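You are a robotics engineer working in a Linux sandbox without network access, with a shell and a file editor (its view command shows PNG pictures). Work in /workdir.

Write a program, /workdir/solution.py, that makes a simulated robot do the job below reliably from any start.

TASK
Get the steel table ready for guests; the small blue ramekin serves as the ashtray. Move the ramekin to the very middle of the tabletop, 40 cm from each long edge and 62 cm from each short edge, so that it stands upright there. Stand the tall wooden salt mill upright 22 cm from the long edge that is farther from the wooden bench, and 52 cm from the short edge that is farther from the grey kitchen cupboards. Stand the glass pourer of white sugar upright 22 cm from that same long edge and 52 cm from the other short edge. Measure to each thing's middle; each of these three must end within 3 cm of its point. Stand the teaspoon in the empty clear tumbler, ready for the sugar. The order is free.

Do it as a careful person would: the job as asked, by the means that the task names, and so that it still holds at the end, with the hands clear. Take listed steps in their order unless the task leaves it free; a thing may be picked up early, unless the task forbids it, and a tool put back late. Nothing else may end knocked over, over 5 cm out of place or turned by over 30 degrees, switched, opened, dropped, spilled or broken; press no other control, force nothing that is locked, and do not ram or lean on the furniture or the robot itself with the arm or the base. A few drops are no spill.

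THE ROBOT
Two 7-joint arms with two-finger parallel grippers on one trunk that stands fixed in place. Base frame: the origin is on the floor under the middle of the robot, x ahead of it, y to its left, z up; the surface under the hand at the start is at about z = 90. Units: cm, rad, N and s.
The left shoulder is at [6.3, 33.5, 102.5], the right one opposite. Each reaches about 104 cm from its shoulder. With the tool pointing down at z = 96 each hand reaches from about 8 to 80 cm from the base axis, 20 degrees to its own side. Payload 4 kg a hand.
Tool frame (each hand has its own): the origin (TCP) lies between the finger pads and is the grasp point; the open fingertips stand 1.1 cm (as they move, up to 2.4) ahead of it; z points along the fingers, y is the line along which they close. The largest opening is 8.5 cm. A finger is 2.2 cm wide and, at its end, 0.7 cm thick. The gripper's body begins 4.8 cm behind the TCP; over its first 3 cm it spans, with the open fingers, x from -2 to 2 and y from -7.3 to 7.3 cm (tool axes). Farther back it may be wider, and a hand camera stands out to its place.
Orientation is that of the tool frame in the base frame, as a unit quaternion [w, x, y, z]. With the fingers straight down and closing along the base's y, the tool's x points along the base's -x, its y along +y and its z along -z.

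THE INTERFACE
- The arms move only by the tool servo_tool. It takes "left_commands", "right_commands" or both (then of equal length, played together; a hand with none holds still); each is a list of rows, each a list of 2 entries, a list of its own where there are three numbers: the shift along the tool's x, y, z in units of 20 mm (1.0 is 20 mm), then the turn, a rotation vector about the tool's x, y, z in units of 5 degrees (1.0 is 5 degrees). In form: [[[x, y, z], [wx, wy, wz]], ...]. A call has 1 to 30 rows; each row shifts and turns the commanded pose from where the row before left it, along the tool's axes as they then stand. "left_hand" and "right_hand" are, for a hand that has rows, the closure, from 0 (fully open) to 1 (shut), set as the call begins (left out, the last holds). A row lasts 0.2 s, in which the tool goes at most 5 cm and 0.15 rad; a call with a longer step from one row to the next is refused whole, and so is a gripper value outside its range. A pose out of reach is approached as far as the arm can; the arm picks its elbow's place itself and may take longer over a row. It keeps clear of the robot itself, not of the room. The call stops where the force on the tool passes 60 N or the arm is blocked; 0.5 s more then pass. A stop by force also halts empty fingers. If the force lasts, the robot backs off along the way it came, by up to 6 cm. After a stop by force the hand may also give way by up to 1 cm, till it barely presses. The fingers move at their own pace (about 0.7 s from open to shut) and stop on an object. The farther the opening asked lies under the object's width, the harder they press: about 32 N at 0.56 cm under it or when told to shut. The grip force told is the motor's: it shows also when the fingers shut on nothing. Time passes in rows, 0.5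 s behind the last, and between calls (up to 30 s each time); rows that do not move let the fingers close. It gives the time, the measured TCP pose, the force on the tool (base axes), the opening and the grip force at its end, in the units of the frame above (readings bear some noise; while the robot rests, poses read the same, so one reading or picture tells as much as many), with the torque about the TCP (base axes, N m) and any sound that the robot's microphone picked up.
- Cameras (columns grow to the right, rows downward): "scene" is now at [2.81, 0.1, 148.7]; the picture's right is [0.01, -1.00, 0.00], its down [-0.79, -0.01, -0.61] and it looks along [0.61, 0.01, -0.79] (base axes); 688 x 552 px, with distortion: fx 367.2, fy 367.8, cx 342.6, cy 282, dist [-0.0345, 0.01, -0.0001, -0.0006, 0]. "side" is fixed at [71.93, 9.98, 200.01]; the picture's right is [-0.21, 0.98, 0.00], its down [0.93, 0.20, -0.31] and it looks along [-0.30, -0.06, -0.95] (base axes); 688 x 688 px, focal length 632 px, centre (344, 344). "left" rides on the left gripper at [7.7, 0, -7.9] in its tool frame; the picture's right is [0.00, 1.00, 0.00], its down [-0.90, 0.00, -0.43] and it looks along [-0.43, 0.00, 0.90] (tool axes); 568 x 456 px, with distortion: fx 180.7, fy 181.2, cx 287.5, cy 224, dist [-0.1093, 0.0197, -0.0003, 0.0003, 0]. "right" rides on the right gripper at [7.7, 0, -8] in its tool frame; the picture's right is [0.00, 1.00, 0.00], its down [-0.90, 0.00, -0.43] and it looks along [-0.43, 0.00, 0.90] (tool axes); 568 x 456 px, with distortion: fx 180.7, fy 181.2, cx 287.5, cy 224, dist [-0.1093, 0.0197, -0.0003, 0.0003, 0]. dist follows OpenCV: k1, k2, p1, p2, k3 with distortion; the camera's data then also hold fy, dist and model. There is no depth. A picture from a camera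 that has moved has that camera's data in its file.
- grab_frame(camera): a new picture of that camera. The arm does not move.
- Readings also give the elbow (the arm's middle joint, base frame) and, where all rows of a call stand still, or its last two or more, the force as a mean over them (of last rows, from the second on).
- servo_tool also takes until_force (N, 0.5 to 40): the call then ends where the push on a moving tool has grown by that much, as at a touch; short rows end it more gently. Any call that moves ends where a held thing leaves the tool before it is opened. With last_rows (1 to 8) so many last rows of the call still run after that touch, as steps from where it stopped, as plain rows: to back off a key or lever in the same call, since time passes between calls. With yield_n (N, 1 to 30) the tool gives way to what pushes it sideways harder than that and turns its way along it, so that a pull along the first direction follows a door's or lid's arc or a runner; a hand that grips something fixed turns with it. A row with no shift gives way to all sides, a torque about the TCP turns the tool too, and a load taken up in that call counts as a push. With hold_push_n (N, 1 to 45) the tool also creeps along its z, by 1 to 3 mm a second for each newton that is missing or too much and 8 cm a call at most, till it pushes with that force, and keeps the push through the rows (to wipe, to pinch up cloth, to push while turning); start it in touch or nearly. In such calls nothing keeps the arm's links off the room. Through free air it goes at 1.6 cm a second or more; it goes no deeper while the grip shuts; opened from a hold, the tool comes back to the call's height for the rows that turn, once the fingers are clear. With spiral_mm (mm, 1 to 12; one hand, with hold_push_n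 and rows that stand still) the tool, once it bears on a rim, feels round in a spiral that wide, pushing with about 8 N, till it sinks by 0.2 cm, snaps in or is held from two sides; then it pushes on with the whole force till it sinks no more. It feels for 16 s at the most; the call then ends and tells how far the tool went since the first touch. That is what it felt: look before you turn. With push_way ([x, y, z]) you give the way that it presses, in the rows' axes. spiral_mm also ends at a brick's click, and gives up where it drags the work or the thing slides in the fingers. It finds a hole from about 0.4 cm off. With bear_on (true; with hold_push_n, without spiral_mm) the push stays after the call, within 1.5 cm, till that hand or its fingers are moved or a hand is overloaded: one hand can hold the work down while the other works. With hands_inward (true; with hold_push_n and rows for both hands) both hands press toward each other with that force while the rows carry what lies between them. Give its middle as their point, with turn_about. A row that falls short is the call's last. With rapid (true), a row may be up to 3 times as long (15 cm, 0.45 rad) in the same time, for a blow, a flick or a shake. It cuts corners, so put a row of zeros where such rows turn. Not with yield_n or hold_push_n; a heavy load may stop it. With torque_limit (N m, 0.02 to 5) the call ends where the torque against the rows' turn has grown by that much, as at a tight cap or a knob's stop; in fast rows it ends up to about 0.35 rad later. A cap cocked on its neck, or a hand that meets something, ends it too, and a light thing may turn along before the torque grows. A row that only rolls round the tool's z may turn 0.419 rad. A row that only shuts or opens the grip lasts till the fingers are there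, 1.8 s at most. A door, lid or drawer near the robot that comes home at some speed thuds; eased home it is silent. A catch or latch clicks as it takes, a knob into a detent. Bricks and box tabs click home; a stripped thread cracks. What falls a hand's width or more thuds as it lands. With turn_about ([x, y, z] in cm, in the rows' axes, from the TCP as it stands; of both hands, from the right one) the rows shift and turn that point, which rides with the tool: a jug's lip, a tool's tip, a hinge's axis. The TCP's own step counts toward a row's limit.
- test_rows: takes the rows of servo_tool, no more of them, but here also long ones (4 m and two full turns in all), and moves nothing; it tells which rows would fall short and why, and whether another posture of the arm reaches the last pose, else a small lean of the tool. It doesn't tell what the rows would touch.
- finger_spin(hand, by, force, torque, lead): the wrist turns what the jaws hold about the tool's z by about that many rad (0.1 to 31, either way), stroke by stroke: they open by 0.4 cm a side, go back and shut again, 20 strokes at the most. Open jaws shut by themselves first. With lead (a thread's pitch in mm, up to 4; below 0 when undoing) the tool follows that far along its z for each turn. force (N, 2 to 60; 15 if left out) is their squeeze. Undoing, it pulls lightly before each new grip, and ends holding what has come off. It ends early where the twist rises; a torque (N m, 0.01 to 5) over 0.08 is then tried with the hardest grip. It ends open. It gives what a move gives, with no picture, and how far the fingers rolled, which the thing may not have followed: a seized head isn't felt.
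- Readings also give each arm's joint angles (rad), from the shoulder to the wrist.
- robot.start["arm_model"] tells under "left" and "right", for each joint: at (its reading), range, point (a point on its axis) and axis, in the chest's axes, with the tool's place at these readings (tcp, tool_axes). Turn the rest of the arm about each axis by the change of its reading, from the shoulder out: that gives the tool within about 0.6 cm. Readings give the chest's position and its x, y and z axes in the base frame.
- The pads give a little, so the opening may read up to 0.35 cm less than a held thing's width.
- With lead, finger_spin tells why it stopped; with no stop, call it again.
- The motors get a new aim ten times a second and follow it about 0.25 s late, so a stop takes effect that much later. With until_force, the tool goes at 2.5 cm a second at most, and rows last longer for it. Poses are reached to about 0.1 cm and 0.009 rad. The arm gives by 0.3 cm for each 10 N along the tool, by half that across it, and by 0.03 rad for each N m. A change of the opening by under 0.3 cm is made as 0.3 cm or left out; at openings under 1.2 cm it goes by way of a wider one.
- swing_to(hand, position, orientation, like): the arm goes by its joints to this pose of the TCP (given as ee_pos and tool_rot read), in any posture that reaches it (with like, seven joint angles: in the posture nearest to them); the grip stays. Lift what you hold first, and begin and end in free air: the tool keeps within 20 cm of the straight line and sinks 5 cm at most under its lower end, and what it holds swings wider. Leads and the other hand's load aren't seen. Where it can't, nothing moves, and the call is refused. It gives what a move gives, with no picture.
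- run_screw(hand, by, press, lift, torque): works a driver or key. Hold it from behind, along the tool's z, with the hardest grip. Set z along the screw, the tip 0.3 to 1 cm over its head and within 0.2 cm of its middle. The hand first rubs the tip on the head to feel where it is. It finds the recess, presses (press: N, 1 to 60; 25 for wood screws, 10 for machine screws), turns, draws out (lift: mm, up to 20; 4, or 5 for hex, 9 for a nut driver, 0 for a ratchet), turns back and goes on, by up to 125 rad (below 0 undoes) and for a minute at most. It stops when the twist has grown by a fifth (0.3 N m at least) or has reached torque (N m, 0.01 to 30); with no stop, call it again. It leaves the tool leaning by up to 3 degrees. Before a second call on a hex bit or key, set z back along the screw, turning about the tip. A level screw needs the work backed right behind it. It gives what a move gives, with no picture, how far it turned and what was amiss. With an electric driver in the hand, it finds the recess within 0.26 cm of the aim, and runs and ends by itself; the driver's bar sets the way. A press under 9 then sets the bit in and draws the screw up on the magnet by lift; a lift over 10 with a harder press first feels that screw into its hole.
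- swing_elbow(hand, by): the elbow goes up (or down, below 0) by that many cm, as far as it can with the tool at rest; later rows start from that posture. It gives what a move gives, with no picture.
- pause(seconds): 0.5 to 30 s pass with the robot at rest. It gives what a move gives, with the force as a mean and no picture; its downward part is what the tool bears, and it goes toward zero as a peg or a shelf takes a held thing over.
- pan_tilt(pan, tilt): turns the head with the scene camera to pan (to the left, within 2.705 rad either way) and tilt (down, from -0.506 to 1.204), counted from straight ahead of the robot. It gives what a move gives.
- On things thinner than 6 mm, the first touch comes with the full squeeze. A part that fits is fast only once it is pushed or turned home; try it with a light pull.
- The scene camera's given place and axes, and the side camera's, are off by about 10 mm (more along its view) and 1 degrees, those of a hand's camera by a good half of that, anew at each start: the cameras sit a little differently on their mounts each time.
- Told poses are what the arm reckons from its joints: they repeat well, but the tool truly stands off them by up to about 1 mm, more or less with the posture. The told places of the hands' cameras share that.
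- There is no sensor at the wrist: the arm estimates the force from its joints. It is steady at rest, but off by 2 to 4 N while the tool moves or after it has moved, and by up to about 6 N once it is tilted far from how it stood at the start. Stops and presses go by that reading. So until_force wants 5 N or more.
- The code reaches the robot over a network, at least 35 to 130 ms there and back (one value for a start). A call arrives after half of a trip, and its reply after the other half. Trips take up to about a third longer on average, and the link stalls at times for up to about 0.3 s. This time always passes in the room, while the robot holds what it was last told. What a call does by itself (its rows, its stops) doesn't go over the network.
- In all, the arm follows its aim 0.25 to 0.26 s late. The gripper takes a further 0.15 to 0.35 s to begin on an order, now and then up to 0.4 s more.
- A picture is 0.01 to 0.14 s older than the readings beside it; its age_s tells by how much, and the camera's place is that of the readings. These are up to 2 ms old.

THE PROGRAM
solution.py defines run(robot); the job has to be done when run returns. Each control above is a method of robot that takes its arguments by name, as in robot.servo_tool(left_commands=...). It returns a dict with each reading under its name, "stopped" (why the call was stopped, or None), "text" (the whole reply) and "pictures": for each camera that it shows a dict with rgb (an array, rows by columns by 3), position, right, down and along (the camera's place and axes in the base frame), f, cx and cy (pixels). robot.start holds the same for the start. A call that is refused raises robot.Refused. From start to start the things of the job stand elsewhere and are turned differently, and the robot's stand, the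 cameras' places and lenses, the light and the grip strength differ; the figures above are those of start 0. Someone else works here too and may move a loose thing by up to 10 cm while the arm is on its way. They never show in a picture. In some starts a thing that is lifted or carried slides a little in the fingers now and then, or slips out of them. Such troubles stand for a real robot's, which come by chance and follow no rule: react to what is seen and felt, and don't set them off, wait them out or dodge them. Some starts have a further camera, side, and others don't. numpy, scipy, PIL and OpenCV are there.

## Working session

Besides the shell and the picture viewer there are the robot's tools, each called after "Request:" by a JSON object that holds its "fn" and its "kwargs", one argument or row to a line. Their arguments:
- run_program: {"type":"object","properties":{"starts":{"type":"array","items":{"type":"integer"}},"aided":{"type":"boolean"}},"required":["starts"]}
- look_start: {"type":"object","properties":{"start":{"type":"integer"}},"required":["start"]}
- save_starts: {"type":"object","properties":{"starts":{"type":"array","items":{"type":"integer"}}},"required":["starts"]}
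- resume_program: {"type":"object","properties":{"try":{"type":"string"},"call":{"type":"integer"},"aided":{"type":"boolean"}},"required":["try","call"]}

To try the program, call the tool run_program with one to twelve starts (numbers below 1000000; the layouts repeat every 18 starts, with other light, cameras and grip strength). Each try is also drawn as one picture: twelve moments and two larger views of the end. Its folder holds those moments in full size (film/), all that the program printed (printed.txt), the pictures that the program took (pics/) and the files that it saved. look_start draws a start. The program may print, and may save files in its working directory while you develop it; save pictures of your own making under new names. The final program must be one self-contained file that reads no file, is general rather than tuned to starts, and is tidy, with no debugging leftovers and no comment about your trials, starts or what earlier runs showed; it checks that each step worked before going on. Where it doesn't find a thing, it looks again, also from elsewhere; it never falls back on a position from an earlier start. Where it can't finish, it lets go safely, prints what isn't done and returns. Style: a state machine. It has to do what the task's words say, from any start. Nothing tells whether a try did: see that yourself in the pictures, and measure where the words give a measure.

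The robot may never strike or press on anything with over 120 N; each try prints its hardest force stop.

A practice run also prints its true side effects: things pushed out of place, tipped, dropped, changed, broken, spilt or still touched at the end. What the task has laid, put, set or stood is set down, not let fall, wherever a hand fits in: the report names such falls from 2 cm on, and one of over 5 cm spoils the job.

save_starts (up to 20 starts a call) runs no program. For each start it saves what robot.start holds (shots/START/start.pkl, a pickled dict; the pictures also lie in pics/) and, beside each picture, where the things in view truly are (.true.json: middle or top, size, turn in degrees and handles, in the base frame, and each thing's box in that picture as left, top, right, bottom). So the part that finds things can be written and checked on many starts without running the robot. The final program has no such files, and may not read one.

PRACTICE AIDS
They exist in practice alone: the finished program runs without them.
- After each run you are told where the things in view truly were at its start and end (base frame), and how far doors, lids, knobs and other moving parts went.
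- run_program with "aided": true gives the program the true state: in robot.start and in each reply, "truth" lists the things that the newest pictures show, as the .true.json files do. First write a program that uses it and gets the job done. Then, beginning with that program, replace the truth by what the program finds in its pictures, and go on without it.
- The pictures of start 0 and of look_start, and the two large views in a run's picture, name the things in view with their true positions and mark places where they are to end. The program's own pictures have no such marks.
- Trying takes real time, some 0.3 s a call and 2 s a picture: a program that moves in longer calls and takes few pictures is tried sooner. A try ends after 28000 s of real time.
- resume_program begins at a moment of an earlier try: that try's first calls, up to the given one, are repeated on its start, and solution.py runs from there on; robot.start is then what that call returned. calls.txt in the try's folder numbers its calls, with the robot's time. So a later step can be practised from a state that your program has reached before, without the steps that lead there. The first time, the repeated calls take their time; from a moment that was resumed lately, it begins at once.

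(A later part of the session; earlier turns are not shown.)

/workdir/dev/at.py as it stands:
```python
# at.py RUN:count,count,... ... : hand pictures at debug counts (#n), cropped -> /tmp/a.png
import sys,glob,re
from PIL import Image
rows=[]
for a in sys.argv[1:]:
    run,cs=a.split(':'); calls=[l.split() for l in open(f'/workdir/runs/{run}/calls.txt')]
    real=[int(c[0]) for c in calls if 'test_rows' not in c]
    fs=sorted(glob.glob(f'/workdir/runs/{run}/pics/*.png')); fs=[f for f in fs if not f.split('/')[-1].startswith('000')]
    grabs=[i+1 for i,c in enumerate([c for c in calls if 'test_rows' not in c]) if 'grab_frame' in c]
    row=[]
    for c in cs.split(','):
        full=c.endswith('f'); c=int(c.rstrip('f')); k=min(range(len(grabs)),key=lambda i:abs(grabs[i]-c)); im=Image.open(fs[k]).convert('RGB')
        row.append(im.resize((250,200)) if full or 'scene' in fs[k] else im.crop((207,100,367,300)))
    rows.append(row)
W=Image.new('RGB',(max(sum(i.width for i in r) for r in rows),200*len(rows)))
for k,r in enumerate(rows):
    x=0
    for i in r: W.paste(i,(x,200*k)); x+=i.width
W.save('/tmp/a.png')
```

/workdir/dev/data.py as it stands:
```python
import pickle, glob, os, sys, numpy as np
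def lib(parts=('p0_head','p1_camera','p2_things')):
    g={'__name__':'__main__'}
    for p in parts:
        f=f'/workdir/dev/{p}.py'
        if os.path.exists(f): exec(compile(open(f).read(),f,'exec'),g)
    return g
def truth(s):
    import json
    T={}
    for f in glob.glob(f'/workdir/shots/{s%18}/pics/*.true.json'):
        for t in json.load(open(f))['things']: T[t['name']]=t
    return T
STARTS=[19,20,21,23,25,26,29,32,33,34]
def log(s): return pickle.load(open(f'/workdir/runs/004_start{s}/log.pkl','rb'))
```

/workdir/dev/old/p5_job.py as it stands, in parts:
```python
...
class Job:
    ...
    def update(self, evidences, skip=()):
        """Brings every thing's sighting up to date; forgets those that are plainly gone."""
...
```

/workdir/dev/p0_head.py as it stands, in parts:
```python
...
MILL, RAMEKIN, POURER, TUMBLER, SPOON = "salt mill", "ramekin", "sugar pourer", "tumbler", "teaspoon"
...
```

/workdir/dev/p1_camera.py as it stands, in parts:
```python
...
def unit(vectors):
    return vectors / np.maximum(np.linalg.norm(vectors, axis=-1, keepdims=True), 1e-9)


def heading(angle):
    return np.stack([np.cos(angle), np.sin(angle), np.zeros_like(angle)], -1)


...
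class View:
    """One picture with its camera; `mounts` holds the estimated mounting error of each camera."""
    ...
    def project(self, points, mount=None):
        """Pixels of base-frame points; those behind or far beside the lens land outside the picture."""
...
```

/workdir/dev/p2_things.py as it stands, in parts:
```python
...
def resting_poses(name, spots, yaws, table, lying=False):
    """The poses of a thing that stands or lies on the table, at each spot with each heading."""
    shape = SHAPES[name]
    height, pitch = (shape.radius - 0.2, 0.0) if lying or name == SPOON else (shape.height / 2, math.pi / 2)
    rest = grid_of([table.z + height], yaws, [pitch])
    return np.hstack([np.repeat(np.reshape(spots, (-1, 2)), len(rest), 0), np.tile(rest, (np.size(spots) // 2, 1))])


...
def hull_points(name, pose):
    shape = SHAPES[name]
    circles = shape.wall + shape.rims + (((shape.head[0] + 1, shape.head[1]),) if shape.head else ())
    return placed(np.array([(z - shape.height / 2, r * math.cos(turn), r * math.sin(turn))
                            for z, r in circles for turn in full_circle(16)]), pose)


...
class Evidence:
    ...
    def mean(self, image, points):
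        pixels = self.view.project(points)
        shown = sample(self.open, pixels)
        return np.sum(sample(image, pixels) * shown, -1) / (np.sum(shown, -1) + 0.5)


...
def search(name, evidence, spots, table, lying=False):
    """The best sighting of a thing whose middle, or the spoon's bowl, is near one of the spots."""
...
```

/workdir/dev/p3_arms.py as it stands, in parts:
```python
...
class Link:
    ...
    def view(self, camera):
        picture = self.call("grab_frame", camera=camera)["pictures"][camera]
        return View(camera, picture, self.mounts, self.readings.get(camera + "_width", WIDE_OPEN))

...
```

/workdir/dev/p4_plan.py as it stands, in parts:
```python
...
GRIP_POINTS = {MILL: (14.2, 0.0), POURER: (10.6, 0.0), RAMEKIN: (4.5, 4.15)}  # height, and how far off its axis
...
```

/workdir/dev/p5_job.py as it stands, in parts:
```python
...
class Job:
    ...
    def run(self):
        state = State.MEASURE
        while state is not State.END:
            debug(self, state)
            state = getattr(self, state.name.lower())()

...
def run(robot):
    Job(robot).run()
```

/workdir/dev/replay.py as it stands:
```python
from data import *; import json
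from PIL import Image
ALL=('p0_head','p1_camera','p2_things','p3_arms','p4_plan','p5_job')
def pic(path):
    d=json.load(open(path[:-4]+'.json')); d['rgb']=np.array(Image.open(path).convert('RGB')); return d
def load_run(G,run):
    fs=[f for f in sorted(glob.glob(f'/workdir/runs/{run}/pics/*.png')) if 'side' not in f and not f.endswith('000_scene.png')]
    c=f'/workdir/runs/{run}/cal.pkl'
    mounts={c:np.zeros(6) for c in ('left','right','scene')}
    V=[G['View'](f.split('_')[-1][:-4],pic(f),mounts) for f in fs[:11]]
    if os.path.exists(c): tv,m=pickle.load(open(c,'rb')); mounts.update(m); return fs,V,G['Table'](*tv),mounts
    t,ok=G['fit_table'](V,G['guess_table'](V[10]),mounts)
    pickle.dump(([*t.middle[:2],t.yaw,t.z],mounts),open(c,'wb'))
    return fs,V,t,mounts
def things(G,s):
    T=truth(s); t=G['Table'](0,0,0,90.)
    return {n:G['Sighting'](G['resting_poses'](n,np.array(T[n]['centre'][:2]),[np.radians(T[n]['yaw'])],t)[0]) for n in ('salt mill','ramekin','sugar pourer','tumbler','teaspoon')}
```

View /tmp/a.png

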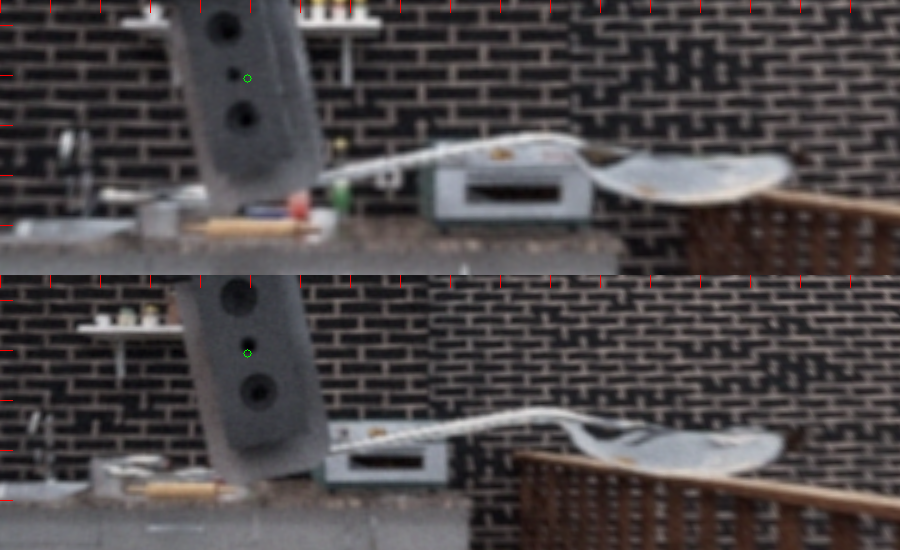

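```bash
cd /workdir; sed -n '/#89 PLAN/,/#125/p' runs/007_start39/log.txt | cut -c1-150 | head -22; for s in 36 40; do echo == $s; grep -E "PLAN tea|shut|stopped in row [0-9]* \(.* hand\): the held|home|set.* (1\.|-1\.|0\.9|-0\.9).*w 0\.[89]" runs/007_start$s/log.txt | cut -c1-170 | tail -18 | grep -v "w [45]\." | head -14; done
```

```text
 126.6 #89 PLAN teaspoon right lean 0 side -1 cost 15.5 grasp [64.59 -6.39 92.47 -0.2  -0.  ] release [ 44.97 -54.9  102.34   0.79   1.15] legs 5 top 
 126.6 #89 State.APPROACH 
 131.4 #90 State.APPROACH 
 136.8 #93 seen sal(57.7 5.0 s0.75) ram(75.4 -3.9 s0.91) sug(40.4 19.3 s0.76) tumNone tea(60.1 -5.4 168/0 s0.53) 
 136.8 #93 State.APPROACH 
 139.0 #94 State.AIM 
 139.0 #95 seen tea(59.0 -5.1 169/0 s0.48) 
 139.0 #96 seen sug(40.4 19.3 s0.77) tum(44.0 -55.8 s0.68) sal(57.7 5.0 s0.74) ram(75.4 -4.1 s0.95) 
 142.5 #99 seen teaNone 
 142.5 #99 State.GRIP 
 148.8 #101 down [63.44 -6.01 92.47 -0.19 -0.  ] | at [63.48 -6.02 92.32 -0.19 -0.  ] F [0.9, -1.5, 3.4] w 4.04
 150.3 #103 shut | at [63.49 -6.01 92.45 -0.19  0.  ] F [-1.0, -1.1, 3.7] w 0.0
 150.3 #103 State.LET_GO 
 155.3 #107 State.SURVEY 
 164.2 #111 seen sal(57.7 5.0 s0.75) ram(75.5 -4.1 s0.73) sug(40.5 19.4 s0.77) tum(44.0 -55.8 s0.65) tea(53.3 0.7 176/0 s0.46) 
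 164.2 #111 State.CHOOSE 
 164.2 #111 PLAN sugar pourer right lean 20 side 1 cost 2.1 grasp [ 40.46  19.37 100.62   0.52   0.35] release [ 57.25 -14.69 100.62   0.52   0.35] le
 164.2 #111 State.APPROACH 
 170.5 #112 State.APPROACH 
 174.2 #115 seen sal(57.8 5.1 s0.73) ram(75.3 -4.0 s0.86) sug(40.3 19.3 s0.80) tumNone tea(53.2 0.6 173/0 s0.52) 
 174.2 #115 State.APPROACH 
 175.8 #116 State.AIM 
== 36
  18.8 #16 PLAN teaspoon right lean 12 side 1 cost 9.1 grasp [36.63  9.68 92.6  -0.85  0.21] release [ 34.85 -32.36 102.54  -1.83  -0.94] legs 6 top 21.4 
  54.4 #29 shut | at [36.89  9.99 92.58 -0.91  0.21] F [1.3, 2.7, 2.7] w 0.89
  63.0 #40 leg stopped in row 7 (right hand): the held thing left the tool; the commanded pose is now the measured one | at [ 36.41   0.62 109.77  -1.07   0.21] F [-0.4, 
  93.0 #60 shut | at [48.47  1.42 94.54  1.3   0.34] F [1.2, 1.5, 1.6] w 0.72
 122.8 #83 PLAN teaspoon left lean 12 side -1 cost 12.3 grasp [35.28 -2.33 92.6   1.7  -0.21] release [ 34.33 -34.82 102.54  -1.57   0.94] legs 4 top 21.4 
 143.1 #96 shut | at [35.19 -3.12 92.64  1.66 -0.21] F [-0.7, -0.1, 2.5] w 0.84
 146.7 #101 leg stopped in row 6 (left hand): the held thing left the tool; the commanded pose is now the measured one | at [ 35.23  -2.32 100.62   1.7   -0.22] F [-0.6, 
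 158.7 #110 PLAN teaspoon right lean 12 side 1 cost 8.9 grasp [38.76  1.96 92.6  -1.17  0.21] release [ 34.75 -32.46 102.54  -1.83  -0.94] legs 6 top 21.4 
 181.6 #123 shut | at [38.52  2.08 92.58 -1.13  0.21] F [-1.0, 1.7, 3.4] w 0.89
 190.0 #134 leg stopped in row 8 (right hand): the held thing left the tool; the commanded pose is now the measured one | at [ 37.62  -7.99 109.75  -1.37   0.2 ] F [-1.1,
 200.5 #142 PLAN teaspoon left lean 12 side -1 cost 10.4 grasp [36.13  5.76 92.6   1.55 -0.21] release [ 34.7  -33.91 102.82  -0.79   1.06] legs 4 top 21.8 
 221.8 #155 shut | at [35.38  6.69 92.63  1.63 -0.21] F [-2.5, 0.6, 5.2] w 0.89
 243.1 #173 set [ 34.7  -33.91 102.82  -0.79   1.06] stopped in row 26 (left hand): touch;  | at [ 34.76 -33.96 103.71  -0.78   1.07] F [-2.0, 3.6, 1.0] w 0.89
 248.2 #177 home (34.7 -35.0 180/-67 s0.19) 
== 40
  18.6 #16 PLAN teaspoon right lean 12 side -1 cost 8.8 grasp [39.36  5.32 92.57  2.04 -0.21] release [ 56.13 -39.01 102.51   1.31   0.94] legs 5 top 21.4 
  59.5 #30 shut | at [39.5   4.7  92.56  1.98 -0.21] F [-1.0, -1.1, 2.4] w 0.0
  75.5 #38 PLAN teaspoon right lean 12 side -1 cost 8.9 grasp [33.96  2.13 92.57  2.15 -0.21] release [ 56.03 -38.91 102.51   1.31   0.94] legs 5 top 21.4 
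 102.0 #52 shut | at [34.2   1.62 92.59  2.1  -0.21] F [0.8, -0.9, 4.3] w 0.84
 103.8 #54 leg stopped in row 4 (right hand): the held thing left the tool; the commanded pose is now the measured one | at [34.28  1.54 94.47  2.1  -0.21] F [0.8, -1.0, 
 120.8 #64 PLAN teaspoon right lean 12 side -1 cost 9.0 grasp [34.39  2.64 92.57  2.18 -0.21] release [ 56.03 -38.91 102.51   1.31   0.94] legs 5 top 21.4 
 147.4 #78 shut | at [34.79  2.11 92.59  2.13 -0.22] F [-0.2, -1.4, 3.9] w 0.84
 150.7 #83 leg stopped in row 6 (right hand): the held thing left the tool; the commanded pose is now the measured one | at [ 34.54   2.42 101.77   2.17  -0.21] F [-0.1, 
 166.8 #93 PLAN teaspoon right lean 12 side -1 cost 8.6 grasp [30.03  4.4  92.57  1.99 -0.21] release [ 56.03 -38.91 102.51   1.31   0.94] legs 5 top 21.4 
 192.4 #107 shut | at [30.52  5.52 92.59  1.88 -0.2 ] F [2.2, -0.5, 4.2] w 0.93
 213.1 #128 set [ 56.03 -38.91 102.51   1.31   0.94] stopped in row 24 (right hand): touch;  | at [ 56.19 -38.5  104.18   1.31   0.94] F [-0.4, 0.4, 2.2] w 0.93
 218.1 #132 home (53.5 -37.8 338/-53 s0.20) 
 242.6 #146 shut | at [46.92 18.05 94.51 -0.52  0.35] F [1.2, 0.5, 2.1] w 0.81
 258.2 #163 set [66.7   3.12 94.45 -1.05  0.35] stopped in row 18 (left hand): touch;  | at [66.69  3.13 94.52 -1.05  0.35] F [-1.1, -0.7, -1.0] w 0.81
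```

```bash
cd /workdir && for s in $(seq 36 47); do awk -v s=$s '/PLAN/{n=$4; printf "\n%s %s:", s, n} /hold/{printf " (%s,%s,%s %s/%s)",$4,$5,$6,$7,$8} /REROUTE/{printf " REROUTE"} /left the tool/{printf " LEFT"}' runs/007_start$s/log.txt | grep -v teaspoon | sed -E 's/\((0\.0|-?0\.5),(0\.0|-?0\.5),(0|-?4) ([0-9.]*)\/[0-9.]*\)/\4/g'; done | grep -v '^$' | cut -c1-220
```

```text
36 ramekin: 0.42 (0.5,0.5,-16 0.45/0.35) 0.39 0.36 0.35
36 salt: (-2.0,4.5,-24 0.21/0.01) (-2.0,4.5,-20 0.18/0.01) (-2.0,4.5,-24 0.19/0.01) (-2.0,4.0,-24 0.19/0.01) (-2.0,3.5,-12 0.26/0.0) (-1.5,3.0,-12 0.26/0.0)
36 salt: (-2.0,4.0,-20 0.15/0.02) (-2.0,4.0,-20 0.15/0.01) (-2.0,4.0,-24 0.16/0.01) (-2.0,4.0,-20 0.15/0.01)
36 sugar: (-2.0,3.5,0 0.54/0.29) (-2.0,4.0,4 0.56/0.3) (-2.0,2.5,-8 0.55/0.29) (-2.0,3.5,0 0.54/0.3) (-2.0,2.5,-8 0.57/0.29) (-2.0,2.5,-8 0.52/0.29) (-2.0,3.0,-8 0.54/0.3) (-2.0,2.5,-8 0.52/0.3)
37 ramekin: 0.51 0.51 0.5 0.52 0.51 0.49
37 salt: (-1.5,1.5,-12 0.2/0.03) (-1.5,1.5,-12 0.16/0.03) (-1.5,1.5,-12 0.2/0.03) (-1.5,1.5,-12 0.19/0.03) (-1.5,1.5,-12 0.2/0.03) (-1.5,1.5,-12 0.19/0.02)
38 ramekin:
38 ramekin: (1.0,1.0,-24 0.7/0.57) (1.0,1.0,-24 0.73/0.58) REROUTE
38 ramekin: (1.0,1.0,-24 0.72/0.58) (1.0,1.0,-24 0.72/0.58) REROUTE
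38 ramekin: (1.0,1.0,-24 0.72/0.58) (0.5,1.0,-4 0.66/0.57)
38 salt: (-1.5,1.5,-8 0.15/0.03) (-1.5,1.5,-8 0.15/0.02) (-1.5,1.5,-8 0.17/0.02) (-1.5,1.5,-8 0.15/0.02) (-1.5,1.5,-8 0.16/0.02)
38 sugar: (-2.0,3.5,4 0.48/0.24) (-1.5,3.0,4 0.52/0.26) (-2.0,3.5,4 0.45/0.23) (-2.0,3.5,4 0.45/0.18) (-2.0,3.5,4 0.49/0.2) (-2.0,3.5,4 0.52/0.22) (-2.0,3.5,4 0.51/0.2) (-2.0,3.5,4 0.49/0.21)
39 ramekin: (0.5,1.0,-4 0.43/0.38) (0.5,1.0,-12 0.45/0.37) (0.5,1.0,-12 0.45/0.37) 0.42 (0.5,1.0,-4 0.42/0.38) (0.5,1.0,-4 0.45/0.38)
39 salt: (-1.5,2.0,-12 0.19/0.02) (-1.5,2.0,-12 0.16/0.01) (-1.5,2.0,-12 0.17/0.01) (-1.5,2.0,-12 0.19/0.01) (-1.5,2.0,-12 0.21/0.01) (-1.5,2.0,-12 0.18/0.01) (-1.5,2.0,-12 0.19/0.01)
39 sugar: (-2.0,4.0,4 0.56/0.28) (-1.5,4.0,0 0.58/0.28) (-1.5,4.0,0 0.57/0.27) (-2.0,4.0,4 0.53/0.27) (-2.0,4.0,4 0.57/0.28) (-2.0,4.0,4 0.59/0.28) (-2.0,4.0,4 0.54/0.25)
40 ramekin: 0.43 0.43 0.43 0.43 0.42 0.43
40 salt: (-2.0,4.5,-24 0.19/0.0) (-2.0,4.5,-24 0.21/0.0) (-2.0,4.5,-20 0.23/0.0) (-2.0,4.5,-24 0.2/0.0) (-2.0,4.5,-20 0.22/0.0)
40 sugar: (-2.0,4.5,0 0.52/0.14) (-2.0,4.5,0 0.53/0.15) (-2.0,4.5,0 0.56/0.14) (-2.0,4.0,0 0.52/0.13) LEFT
40 sugar: (-2.0,4.0,4 0.6/0.27) (-1.5,4.0,0 0.53/0.24) (-1.5,5.0,0 0.74/0.2) (-1.5,5.0,-4 0.7/0.2) (-1.5,5.0,0 0.72/0.18) (-1.5,5.0,-4 0.71/0.21)
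41 salt: (-1.5,2.5,0 0.09/0.01) (-1.5,2.5,0 0.09/0.01) (-1.5,2.5,0 0.09/0.01) LEFT
41 salt: (-1.5,2.0,-4 0.11/0.04) (-1.0,1.0,-4 0.08/0.02) (-1.5,2.0,-4 0.1/0.02) (-1.5,2.0,-4 0.11/0.02) (-1.5,2.0,-4 0.1/0.02) (-1.0,1.0,-4 0.06/0.02)
41 sugar: (-2.0,3.0,0 0.2/0.09) (-2.0,3.0,0 0.22/0.08) (-2.0,3.0,0 0.24/0.11) (-2.0,3.5,4 0.44/0.19) (-2.0,4.5,4 0.54/0.17) (-2.0,3.5,0 0.6/0.16) (-2.0,3.5,0 0.52/0.18) (-2.0,3.5,0 0.59/0.21)
41 ramekin: (1.0,0.5,-16 0.56/0.48) (0.5,1.0,-12 0.54/0.48) (0.5,1.0,-12 0.53/0.47) (0.5,1.0,-12 0.54/0.47) 0.47 (1.0,1.0,-20 0.63/0.48) (1.0,1.0,-20 0.62/0.46) (0.5,1.0,-12 0.55/0.48)
42 ramekin: 0.36 (0.5,1.0,-8 0.38/0.34) (0.5,1.0,-8 0.39/0.33) (0.5,1.0,-8 0.4/0.36) (0.5,1.0,-8 0.4/0.36) (0.5,1.0,-8 0.41/0.36) (0.5,1.0,-8 0.4/0.37)
42 salt: (-1.0,3.5,-8 0.17/0.0) (-1.0,3.5,-8 0.18/0.0) (-1.0,3.5,-8 0.18/0.0) (-1.0,3.5,-8 0.18/0.0) (-2.0,5.0,-8 0.23/0.0) (-1.0,3.5,-8 0.22/0.0) (-2.0,5.0,-8 0.27/0.0)
42 sugar: 0.07 (-1.5,2.0,0 0.24/0.16) (-1.0,1.0,0 0.25/0.14) (-2.0,3.0,0 0.39/0.17) (-2.0,3.5,4 0.55/0.25) (-2.0,3.5,4 0.5/0.22) (-2.0,3.5,4 0.44/0.22) (-2.0,3.5,4 0.5/0.2)
43 ramekin: 0.54 0.49 (0.0,1.0,12 0.51/0.48) (0.0,1.0,8 0.5/0.48) (0.0,1.0,8 0.51/0.48)
43 salt: (-2.0,4.5,-16 0.23/0.01) (-2.0,4.5,-16 0.23/0.01) (-2.0,4.5,-20 0.2/0.01) (-2.0,4.5,-16 0.16/0.0) (-2.0,4.0,-24 0.16/0.0) (-2.0,4.0,-20 0.18/0.01)
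43 sugar: (-2.0,3.5,0 0.55/0.3) (-2.0,3.0,0 0.61/0.31) (-2.0,3.5,0 0.56/0.3) (-2.0,3.0,0 0.56/0.23) (-2.0,3.5,4 0.41/0.24) (-2.0,3.5,4 0.43/0.21) (-2.0,3.5,4 0.38/0.15) (-2.0,3.0,0 0.41/0.19)
44 salt: (-2.0,2.5,-4 0.13/0.0) (-2.0,2.5,-4 0.12/0.0) (-2.0,2.5,-4 0.12/0.01) (-2.0,2.5,-4 0.14/0.01) (-2.0,2.5,-4 0.13/0.0) (-1.5,2.0,-8 0.12/0.01) (-2.0,2.5,-4 0.12/0.01) (-1.5,2.0,-4 0.12/0.01)
44 sugar: (-2.0,3.0,-8 0.63/0.39) (-0.5,2.0,0 0.61/0.42) (-2.0,3.0,-8 0.61/0.39) (-0.5,2.0,0 0.56/0.37) (-0.5,2.0,0 0.6/0.35) (-0.5,2.0,0 0.61/0.39) (-2.0,3.0,-8 0.56/0.23) (-2.0,3.0,-8 0.64/0.39)
44 ramekin: 0.53 (0.0,2.0,4 0.58/0.3) (0.0,2.0,8 0.55/0.3) (0.5,1.5,4 0.55/0.27) (0.5,1.5,-8 0.58/0.35) (0.0,1.5,4 0.59/0.27) (0.0,1.5,4 0.59/0.43)
45 ramekin: 0.49 (0.5,1.0,4 0.51/0.46) (0.5,1.0,-4 0.51/0.49) 0.53 0.53 0.54 (0.5,1.0,-4 0.51/0.44)
45 salt: (-2.0,4.5,-16 0.22/0.05) (-2.0,3.5,-12 0.21/0.04) (-2.0,3.5,-12 0.19/0.04) (-2.0,4.5,-24 0.22/0.03) (-2.0,4.5,-20 0.22/0.03)
45 sugar: (-1.0,1.0,-12 0.36/0.14) (-1.0,1.0,-12 0.35/0.14) (-1.0,1.0,-12 0.35/0.14) (-1.5,1.5,-12 0.36/0.14) (-1.5,1.5,-12 0.38/0.13) (-2.0,1.0,-16 0.43/0.14) (-2.0,1.0,-16 0.42/0.14) (-2.0,1.0,-16 0.39/0.15)
46 sugar: (-0.5,1.5,0 0.45/0.28) (-0.5,1.5,0 0.44/0.28) (-0.5,1.5,0 0.44/0.28) (-0.5,1.5,-4 0.46/0.29) (-1.5,2.5,0 0.5/0.28) (-1.5,2.5,0 0.51/0.27) (-1.5,2.5,0 0.5/0.28) (-0.5,1.5,0 0.43/0.28)
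46 ramekin: (0.5,0.5,-8 0.56/0.54) (0.5,0.5,-8 0.56/0.5) (0.5,0.5,-8 0.57/0.55) 0.56 (0.5,0.5,-8 0.57/0.52) (0.5,0.5,-8 0.56/0.52)
46 salt: (-1.5,2.0,-12 0.16/0.01) (-1.5,2.0,-12 0.16/0.01) (-1.5,2.0,-12 0.16/0.0) (-1.5,2.0,-12 0.14/0.01) (-1.5,2.0,-12 0.17/0.01)
47 ramekin:
47 ramekin: 0.48 (0.5,1.0,-4 0.51/0.41) (0.5,1.0,0 0.5/0.44) (0.5,1.0,0 0.5/0.44) (0.5,1.0,0 0.5/0.45) (0.5,1.0,0 0.49/0.42)
47 salt: (-2.0,1.5,-12 0.19/0.02) (-2.0,1.5,-12 0.19/0.01) (-2.0,1.5,-12 0.22/0.01) (-2.0,1.5,-12 0.19/0.01) (-2.0,1.5,-12 0.19/0.01)
47 sugar: (-1.5,3.5,0 0.52/0.25) (-1.5,3.5,0 0.49/0.27) (-1.5,3.5,0 0.47/0.25) (-1.5,3.5,0 0.51/0.26) (-1.0,2.0,-8 0.44/0.26) (-1.5,3.5,0 0.51/0.27) (-2.0,3.0,-8 0.5/0.27)
```

```bash
cd /workdir && cat > dev/held.py <<'E'
# held.py RUN:name[:k] ... -> counts of the in-hand pictures of the k-th plan for name
import sys,re,subprocess
def counts(run,name,k=0):
    out=[];cur=None
    for l in open(f'/workdir/runs/{run}/log.txt'):
        w=l.split()
        if 'State.APPROACH' in l and cur is None: pass
        if ' shut ' in l: cur=[]; out.append((n,cur)); first=True
        if ' PLAN ' in l: n=w[3]
        if len(w)>2 and w[2]=='hold': cur.append(int(w[1][1:])-(0 if first else 1)); first=False
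        if 'left the tool' in l: cur.append(int(w[1][1:])+1)
    return [c for n,c in out if n.startswith(name) and c][k]
if __name__=='__main__':
    args=[]
    for a in sys.argv[1:]:
        p=a.split(':'); args.append(p[0]+':'+','.join(map(str,counts(p[0],p[1],int(p[2]) if len(p)>2 else 0)[:8])))
    subprocess.run(['python3','/workdir/dev/at.py']+args)
E
python3 dev/held.py 007_start41:sal 007_start40:sug 007_start40:sug:1 007_start44:ram 007_start36:sal 007_start42:sug; cp /tmp/a.png /tmp/b.png; python3 dev/at.py 007_start36:154,156,171,174,177,177f 007_start40:106,108,126,129,132,132f; grep -B3 -A8 "left the tool" runs/007_start41/log.txt | cut -c1-200 | grep -vE "State|hold"
```

```text
 115.3 #72 seen ram(44.8 42.6 s0.78) sug(59.4 25.4 s0.68) tum(61.5 -15.5 s0.73) 
 117.5 #73 leg stopped in row 7 (right hand): the held thing left the tool; the commanded pose is now the measured one | at [ 45.34 -18.16 107.38   0.78   0.48] F [-0.6, -1.3, -0.9] w 0.0
 131.2 #83 seen sal(43.9 -22.3 s0.79) ram(44.8 42.7 s0.79) sug(59.4 25.5 s0.68) tum(61.4 -15.5 s0.55) 
 131.2 #83 PLAN salt mill left lean 28 side 1 cost 1.3 grasp [ 43.86 -22.3  104.17  -0.26   0.49] release [ 57.13  14.94 104.17   0.79   0.49] legs 4 top 3.5 
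 136.1 #86 seen sal(43.8 -22.0 s0.81) ram(44.7 42.6 s0.80) sugNone tum(61.4 -15.5 s0.55) 
```

View /tmp/b.png

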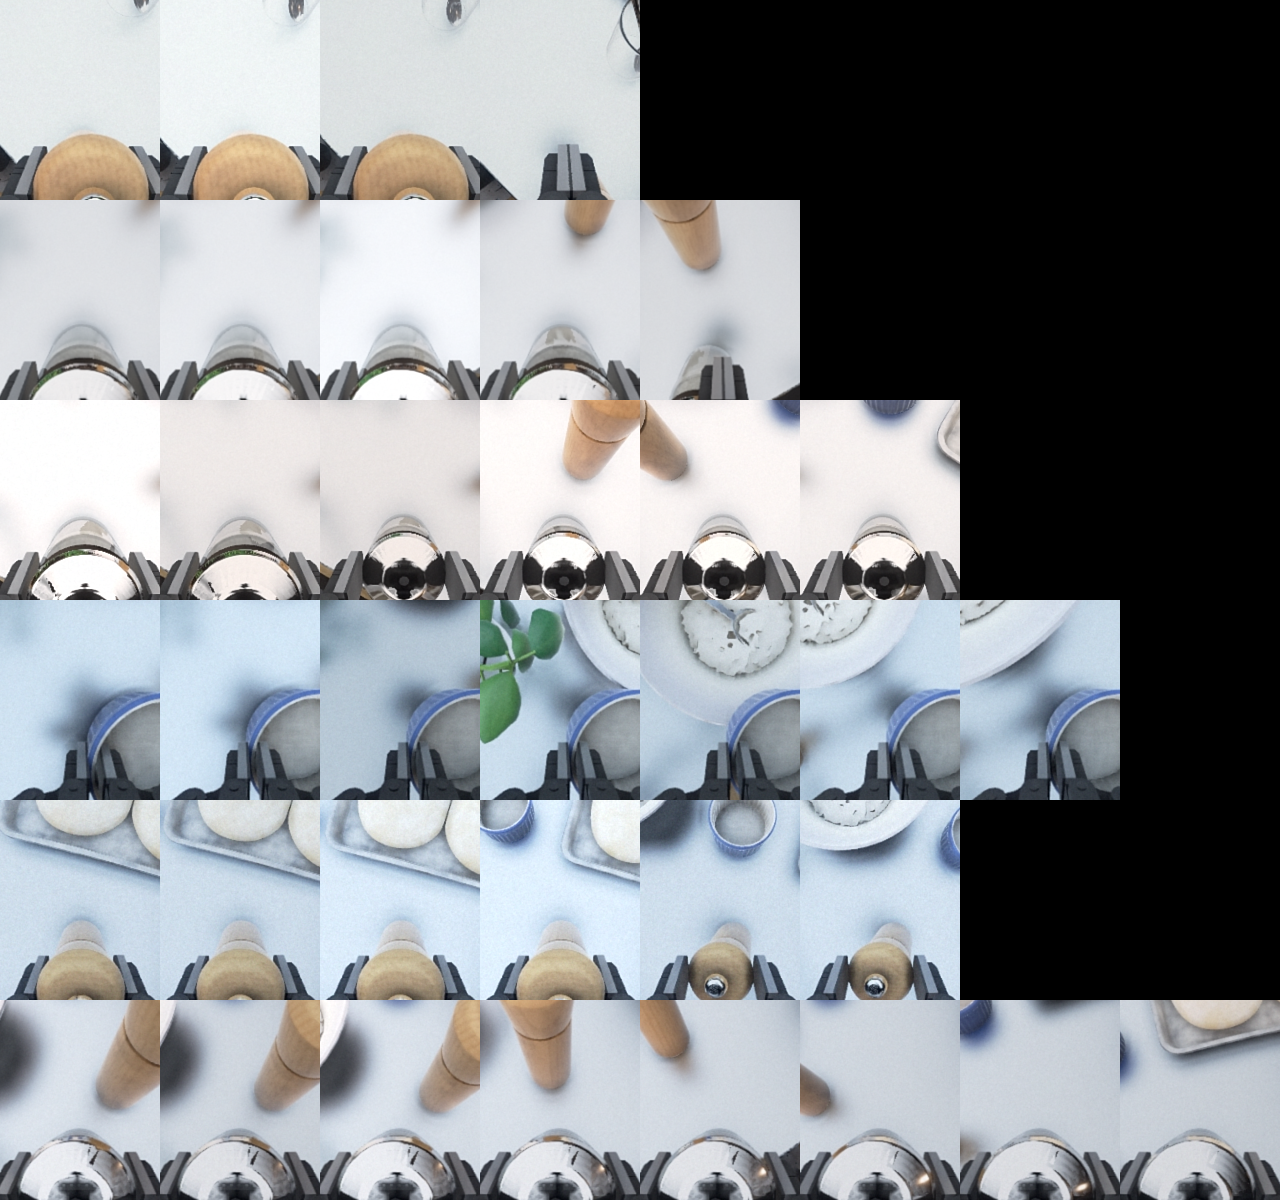

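View /tmp/a.png

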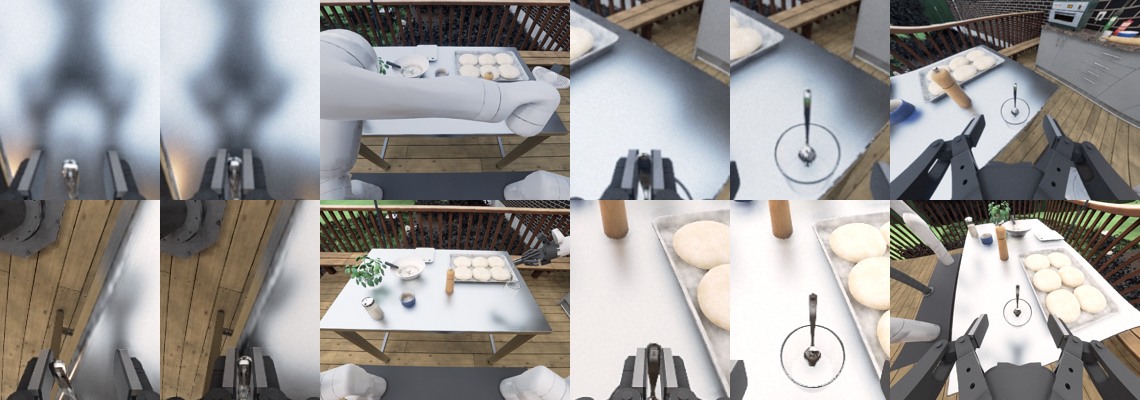

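```bash
cd /workdir
for s in $(seq 36 47); do awk -v s=$s '/PLAN/{n=$4; for(i=1;i<NF;i++) if($i=="side") sd=$(i+1)} /State.AIM/{a=1; printf "%s%s%s:", (c++?" ":s" "), substr(n,1,3), (n=="teaspoon"?sd:""); next} /State/{a=0} a&&/seen/&&NF<=8&&substr($4,1,3)==substr(n,1,3){v=$NF; sub(/\)/,"",v); sub(/^s0/,"",v); printf "%s,", v} END{print ""}' runs/007_start$s/log.txt; done; grep -A14 -m1 "PLAN ram" runs/007_start38/log.txt | grep seen | cut -c1-130; grep -B2 REROUTE runs/007_start38/log.txt | grep seen | cut -c1-130;  grep -A14 -m1 "PLAN ram" runs/007_start47/log.txt | grep seen | cut -c1-130
cat > dev/t_slide.py <<'E'
from replay import *
from held import counts
G=lib(ALL); G['debug']=lambda *a:None; globals().update(G)
import re
def picfile(run,c):
    calls=[l.split() for l in open(f'/workdir/runs/{run}/calls.txt') if 'test_rows' not in l]
    fs=[f for f in sorted(glob.glob(f'/workdir/runs/{run}/pics/*.png')) if not f.split('/')[-1].startswith('000')]
    grabs=[i+1 for i,x in enumerate(calls) if 'grab_frame' in x]
    return fs[min(range(len(grabs)),key=lambda i:abs(grabs[i]-c))]
def seqs(run):
    out=[]
    for l in open(f'/workdir/runs/{run}/log.txt'):
        w=l.split()
        if ' PLAN ' in l: m=re.search(r'PLAN (.*) (left|right) lean (\S+) side (\S+)',l)
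        if ' shut ' in l:
            cur=[]; first=True; p=np.array(re.search(r'at \[(.*?)\]',l).group(1).split(),float); out.append((m.group(1),m.group(2),int(m.group(4)),p,float(w[w.index('w')+1]),cur))
        if len(w)>2 and w[2]=='hold': cur.append(picfile(run,int(w[1][1:])-(0 if first else 1))); first=False
    return [o for o in out if len(o[-1])>1]
if __name__=='__main__':
  for run in sys.argv[1:]:
    _,_,t,mounts=load_run(G,run)
    for name,cam,side,p,w,fs in seqs(run):
        if name==SPOON: continue
        xy=p[:2]-side*GRIP_POINTS[name][1]*heading(p[3]+np.pi/2)[:2]
        pose=resting_poses(name,xy,[0.],t)[0]
        V=[View(cam,pic(f),mounts,w) for f in fs]
        a=Likeness(V[0],hull_points(name,pose))
        print(run[-2:],name[:3],*['%.2f'%a.match(v) for v in V[1:]],end=' | ')
    print()
E
cat >> dev/p2_things.py <<'E'


class Likeness:
    """How a held thing looks in the hand's own camera, to tell later whether it still sits that way."""

    def __init__(self, view, hull):
        region = np.zeros(view.usable.shape, np.uint8)
        cv2.fillConvexPoly(region, cv2.convexHull(np.round(view.project(hull)).astype(np.int32)), 1)
        self.region = (cv2.dilate(region, np.ones((7, 7))) > 0) & (view.usable > 0)
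        self.edges = self.edges_in(view)

    def edges_in(self, view):
        smooth = cv2.GaussianBlur(np.log(view.rgb + 20), (0, 0), 1.2)
        dx, dy = (cv2.Scharr(smooth, -1, *order)[self.region] / 32 for order in ((1, 0), (0, 1)))
        xx, yy, xy = ((a * b).mean(-1) for a, b in ((dx, dx), (dy, dy), (dx, dy)))
        return unit((np.array([xx - yy, 2 * xy]) / (xx + yy + 0.03 ** 2)).ravel())

    def match(self, view):
        return float(self.edges @ self.edges_in(view))
E
cd dev; (python3 t_slide.py 007_start{36..41} > /tmp/p1.txt 2>&1 & python3 t_slide.py 007_start{42..47} > /tmp/p2.txt 2>&1; wait); cat /tmp/p1.txt /tmp/p2.txt
```

```text
36 tea1:.53,.64, ram:.90,.91, tea-1:.69,.58, tea1:.73,.74, tea-1:.39,.33, sal:.40,.39, sal:.49,salNone, sug:.90,.80,
37 tea-1:.55,.56, ram:.93,.94, sal:.76,.51, tea-1:.54,.59,
38 ram:.92,ramNone, ram:.91,.93, tea-1:.57,.53, sal:.82,.57, sug:.79,.92,
39 ram:.94,.94, sal:.88,.54, tea-1:.48,teaNone, sug:.87,.75,
40 tea-1:.70,teaNone, tea-1:.62,.59, tea-1:.64,.59, tea-1:.41,.36, ram:.94,.93, sal:.71,.49, sug:.92,.75, sug:.92,.86,
41 tea-1:.68,.65, sal:.83,.78, sal:.85,.84, sug:.68,.60, ram:.93,.93,
42 ram:.93,.95, tea1:.58,.67, sal:.86,.42, sug:.76,.89,
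43 ram:.90,.92, tea1:.54,.59, tea1:.53,.66, tea1:.61,.58, tea1:.49,.60, tea1:.69,.72, tea1:.70,.69, sal:.64,.44, sug:.88,.92,
44 tea1:.70,.65, tea1:.67,.53, tea1:.68,.55, tea1:.70,.67, tea1:.55,.55, tea1:.67,.68, sal:.80,.80, sug:.91,.83, ram:.92,.92,
45 ram:.94,.95, tea1:.68,.68, sal:.87,.56, sug:.90,.77,
46 tea1:.48,.58, sug:.90,.85, ram:.94,.95, sal:.79,.66,
47 ram:.85,ramNone, ram:.86,.90, tea1:.51,.52, sal:.52,salNone, sug:.88,.80,
  39.5 #19 seen sal(58.6 -13.8 s0.75) ram(58.6 6.0 s0.89) sug(51.3 37.1 s0.80) tum(51.5 -52.5 s0.61) tea(40.3 7.5 110/0 s0.46) 
  41.8 #21 seen ram(58.6 6.0 s0.92) 
  41.8 #22 seen sal(58.6 -13.8 s0.75) sug(51.4 36.9 s0.62) tea(40.2 7.4 108/0 s0.37) tum(51.6 -52.5 s0.61) 
  45.2 #25 seen ramNone 
  62.5 #35 seen sal(58.6 -13.8 s0.73) ram(53.1 0.8 s0.63) sug(51.3 36.9 s0.63) tum(51.5 -52.4 s0.62) tea(40.2 7.4 109/0 s0.50) 
  84.2 #52 seen sal(58.6 -14.1 s0.58) sug(51.4 37.0 s0.60) tum(51.6 -52.5 s0.60) tea(36.5 16.4 281/0 s0.54) 
  88.0 #58 seen sal(58.6 -13.8 s0.77) sug(51.4 36.9 s0.62) tum(51.6 -52.3 s0.39) tea(40.0 7.4 108/0 s0.49) 
  42.8 #20 seen sal(37.9 -17.2 s0.69) ram(37.8 11.3 s0.78) sug(32.6 27.0 s0.81) tum(35.3 -44.4 s0.80) tea(27.2 -3.2 94/0 s0.46) 
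  45.5 #22 seen ram(37.9 11.4 s0.85) 
  45.5 #23 seen tum(35.1 -44.4 s0.76) sug(32.7 27.0 s0.81) tea(27.2 -3.2 92/0 s0.45) sal(37.9 -17.2 s0.71) 
  49.3 #26 seen ramNone 
  69.5 #37 seen sal(37.8 -17.2 s0.68) ram(37.3 3.7 s0.73) sug(32.6 27.0 s0.81) tum(35.1 -44.3 s0.80) tea(27.2 -3.2 93/0 s0.50) 
36 ram 0.91 0.89 0.79 0.71 | 36 sal 0.95 0.94 0.91 0.01 0.01 | 36 sal 0.95 0.92 0.91 | 36 sug 0.93 0.92 0.88 0.86 0.83 0.84 0.84 | 
37 ram 0.92 0.91 0.86 0.72 0.72 | 37 sal 0.95 0.93 0.93 0.92 0.90 | 
38 ram 0.88 0.87 0.86 0.85 0.82 | 38 sal 0.95 0.94 0.90 0.89 | 38 sug 0.91 0.91 0.87 0.85 0.86 0.85 0.85 | 
39 ram 0.85 0.84 0.83 0.81 0.78 | 39 sal 0.95 0.94 0.92 0.91 0.91 0.91 | 39 sug 0.92 0.91 0.90 0.86 0.86 0.85 | 
40 ram 0.95 0.94 0.88 0.80 0.80 | 40 sal 0.97 0.96 0.93 0.91 | 40 sug 0.92 0.91 0.85 | 40 sug 0.93 0.07 0.11 0.08 0.07 | 
41 sal 0.97 0.96 | 41 sal 0.96 0.96 0.87 0.85 0.81 | 41 sug 0.96 0.95 0.92 0.36 0.34 0.35 0.34 | 41 ram 0.82 0.83 0.76 0.75 0.74 0.72 0.72 | 
42 ram 0.89 0.88 0.84 0.82 0.80 0.78 | 42 sal 0.96 0.92 0.92 0.84 0.83 0.80 | 42 sug 0.91 0.89 0.85 0.83 0.78 0.78 0.76 | 
43 ram 0.91 0.91 0.89 0.89 | 43 sal 0.96 0.95 0.60 0.59 0.40 | 43 sug 0.93 0.91 0.87 0.84 0.83 0.82 0.80 | 
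44 sal 0.97 0.97 0.95 0.93 0.89 0.88 0.88 | 44 sug 0.90 0.88 0.85 0.84 0.84 0.83 0.84 | 44 ram 0.44 0.41 0.38 0.41 0.36 0.40 | 
45 ram 0.89 0.87 0.79 0.76 0.73 0.72 | 45 sal 0.93 0.92 0.88 0.85 | 45 sug 0.90 0.89 0.87 0.85 0.87 0.86 0.85 | 
46 sug 0.87 0.86 0.84 0.82 0.81 0.82 0.79 | 46 ram 0.96 0.95 0.94 0.94 0.90 | 46 sal 0.93 0.92 0.87 0.87 | 
47 ram 0.91 0.91 0.90 0.89 0.86 | 47 sal 0.95 0.94 0.92 0.90 | 47 sug 0.89 0.88 0.83 0.79 0.80 0.77 | 
```

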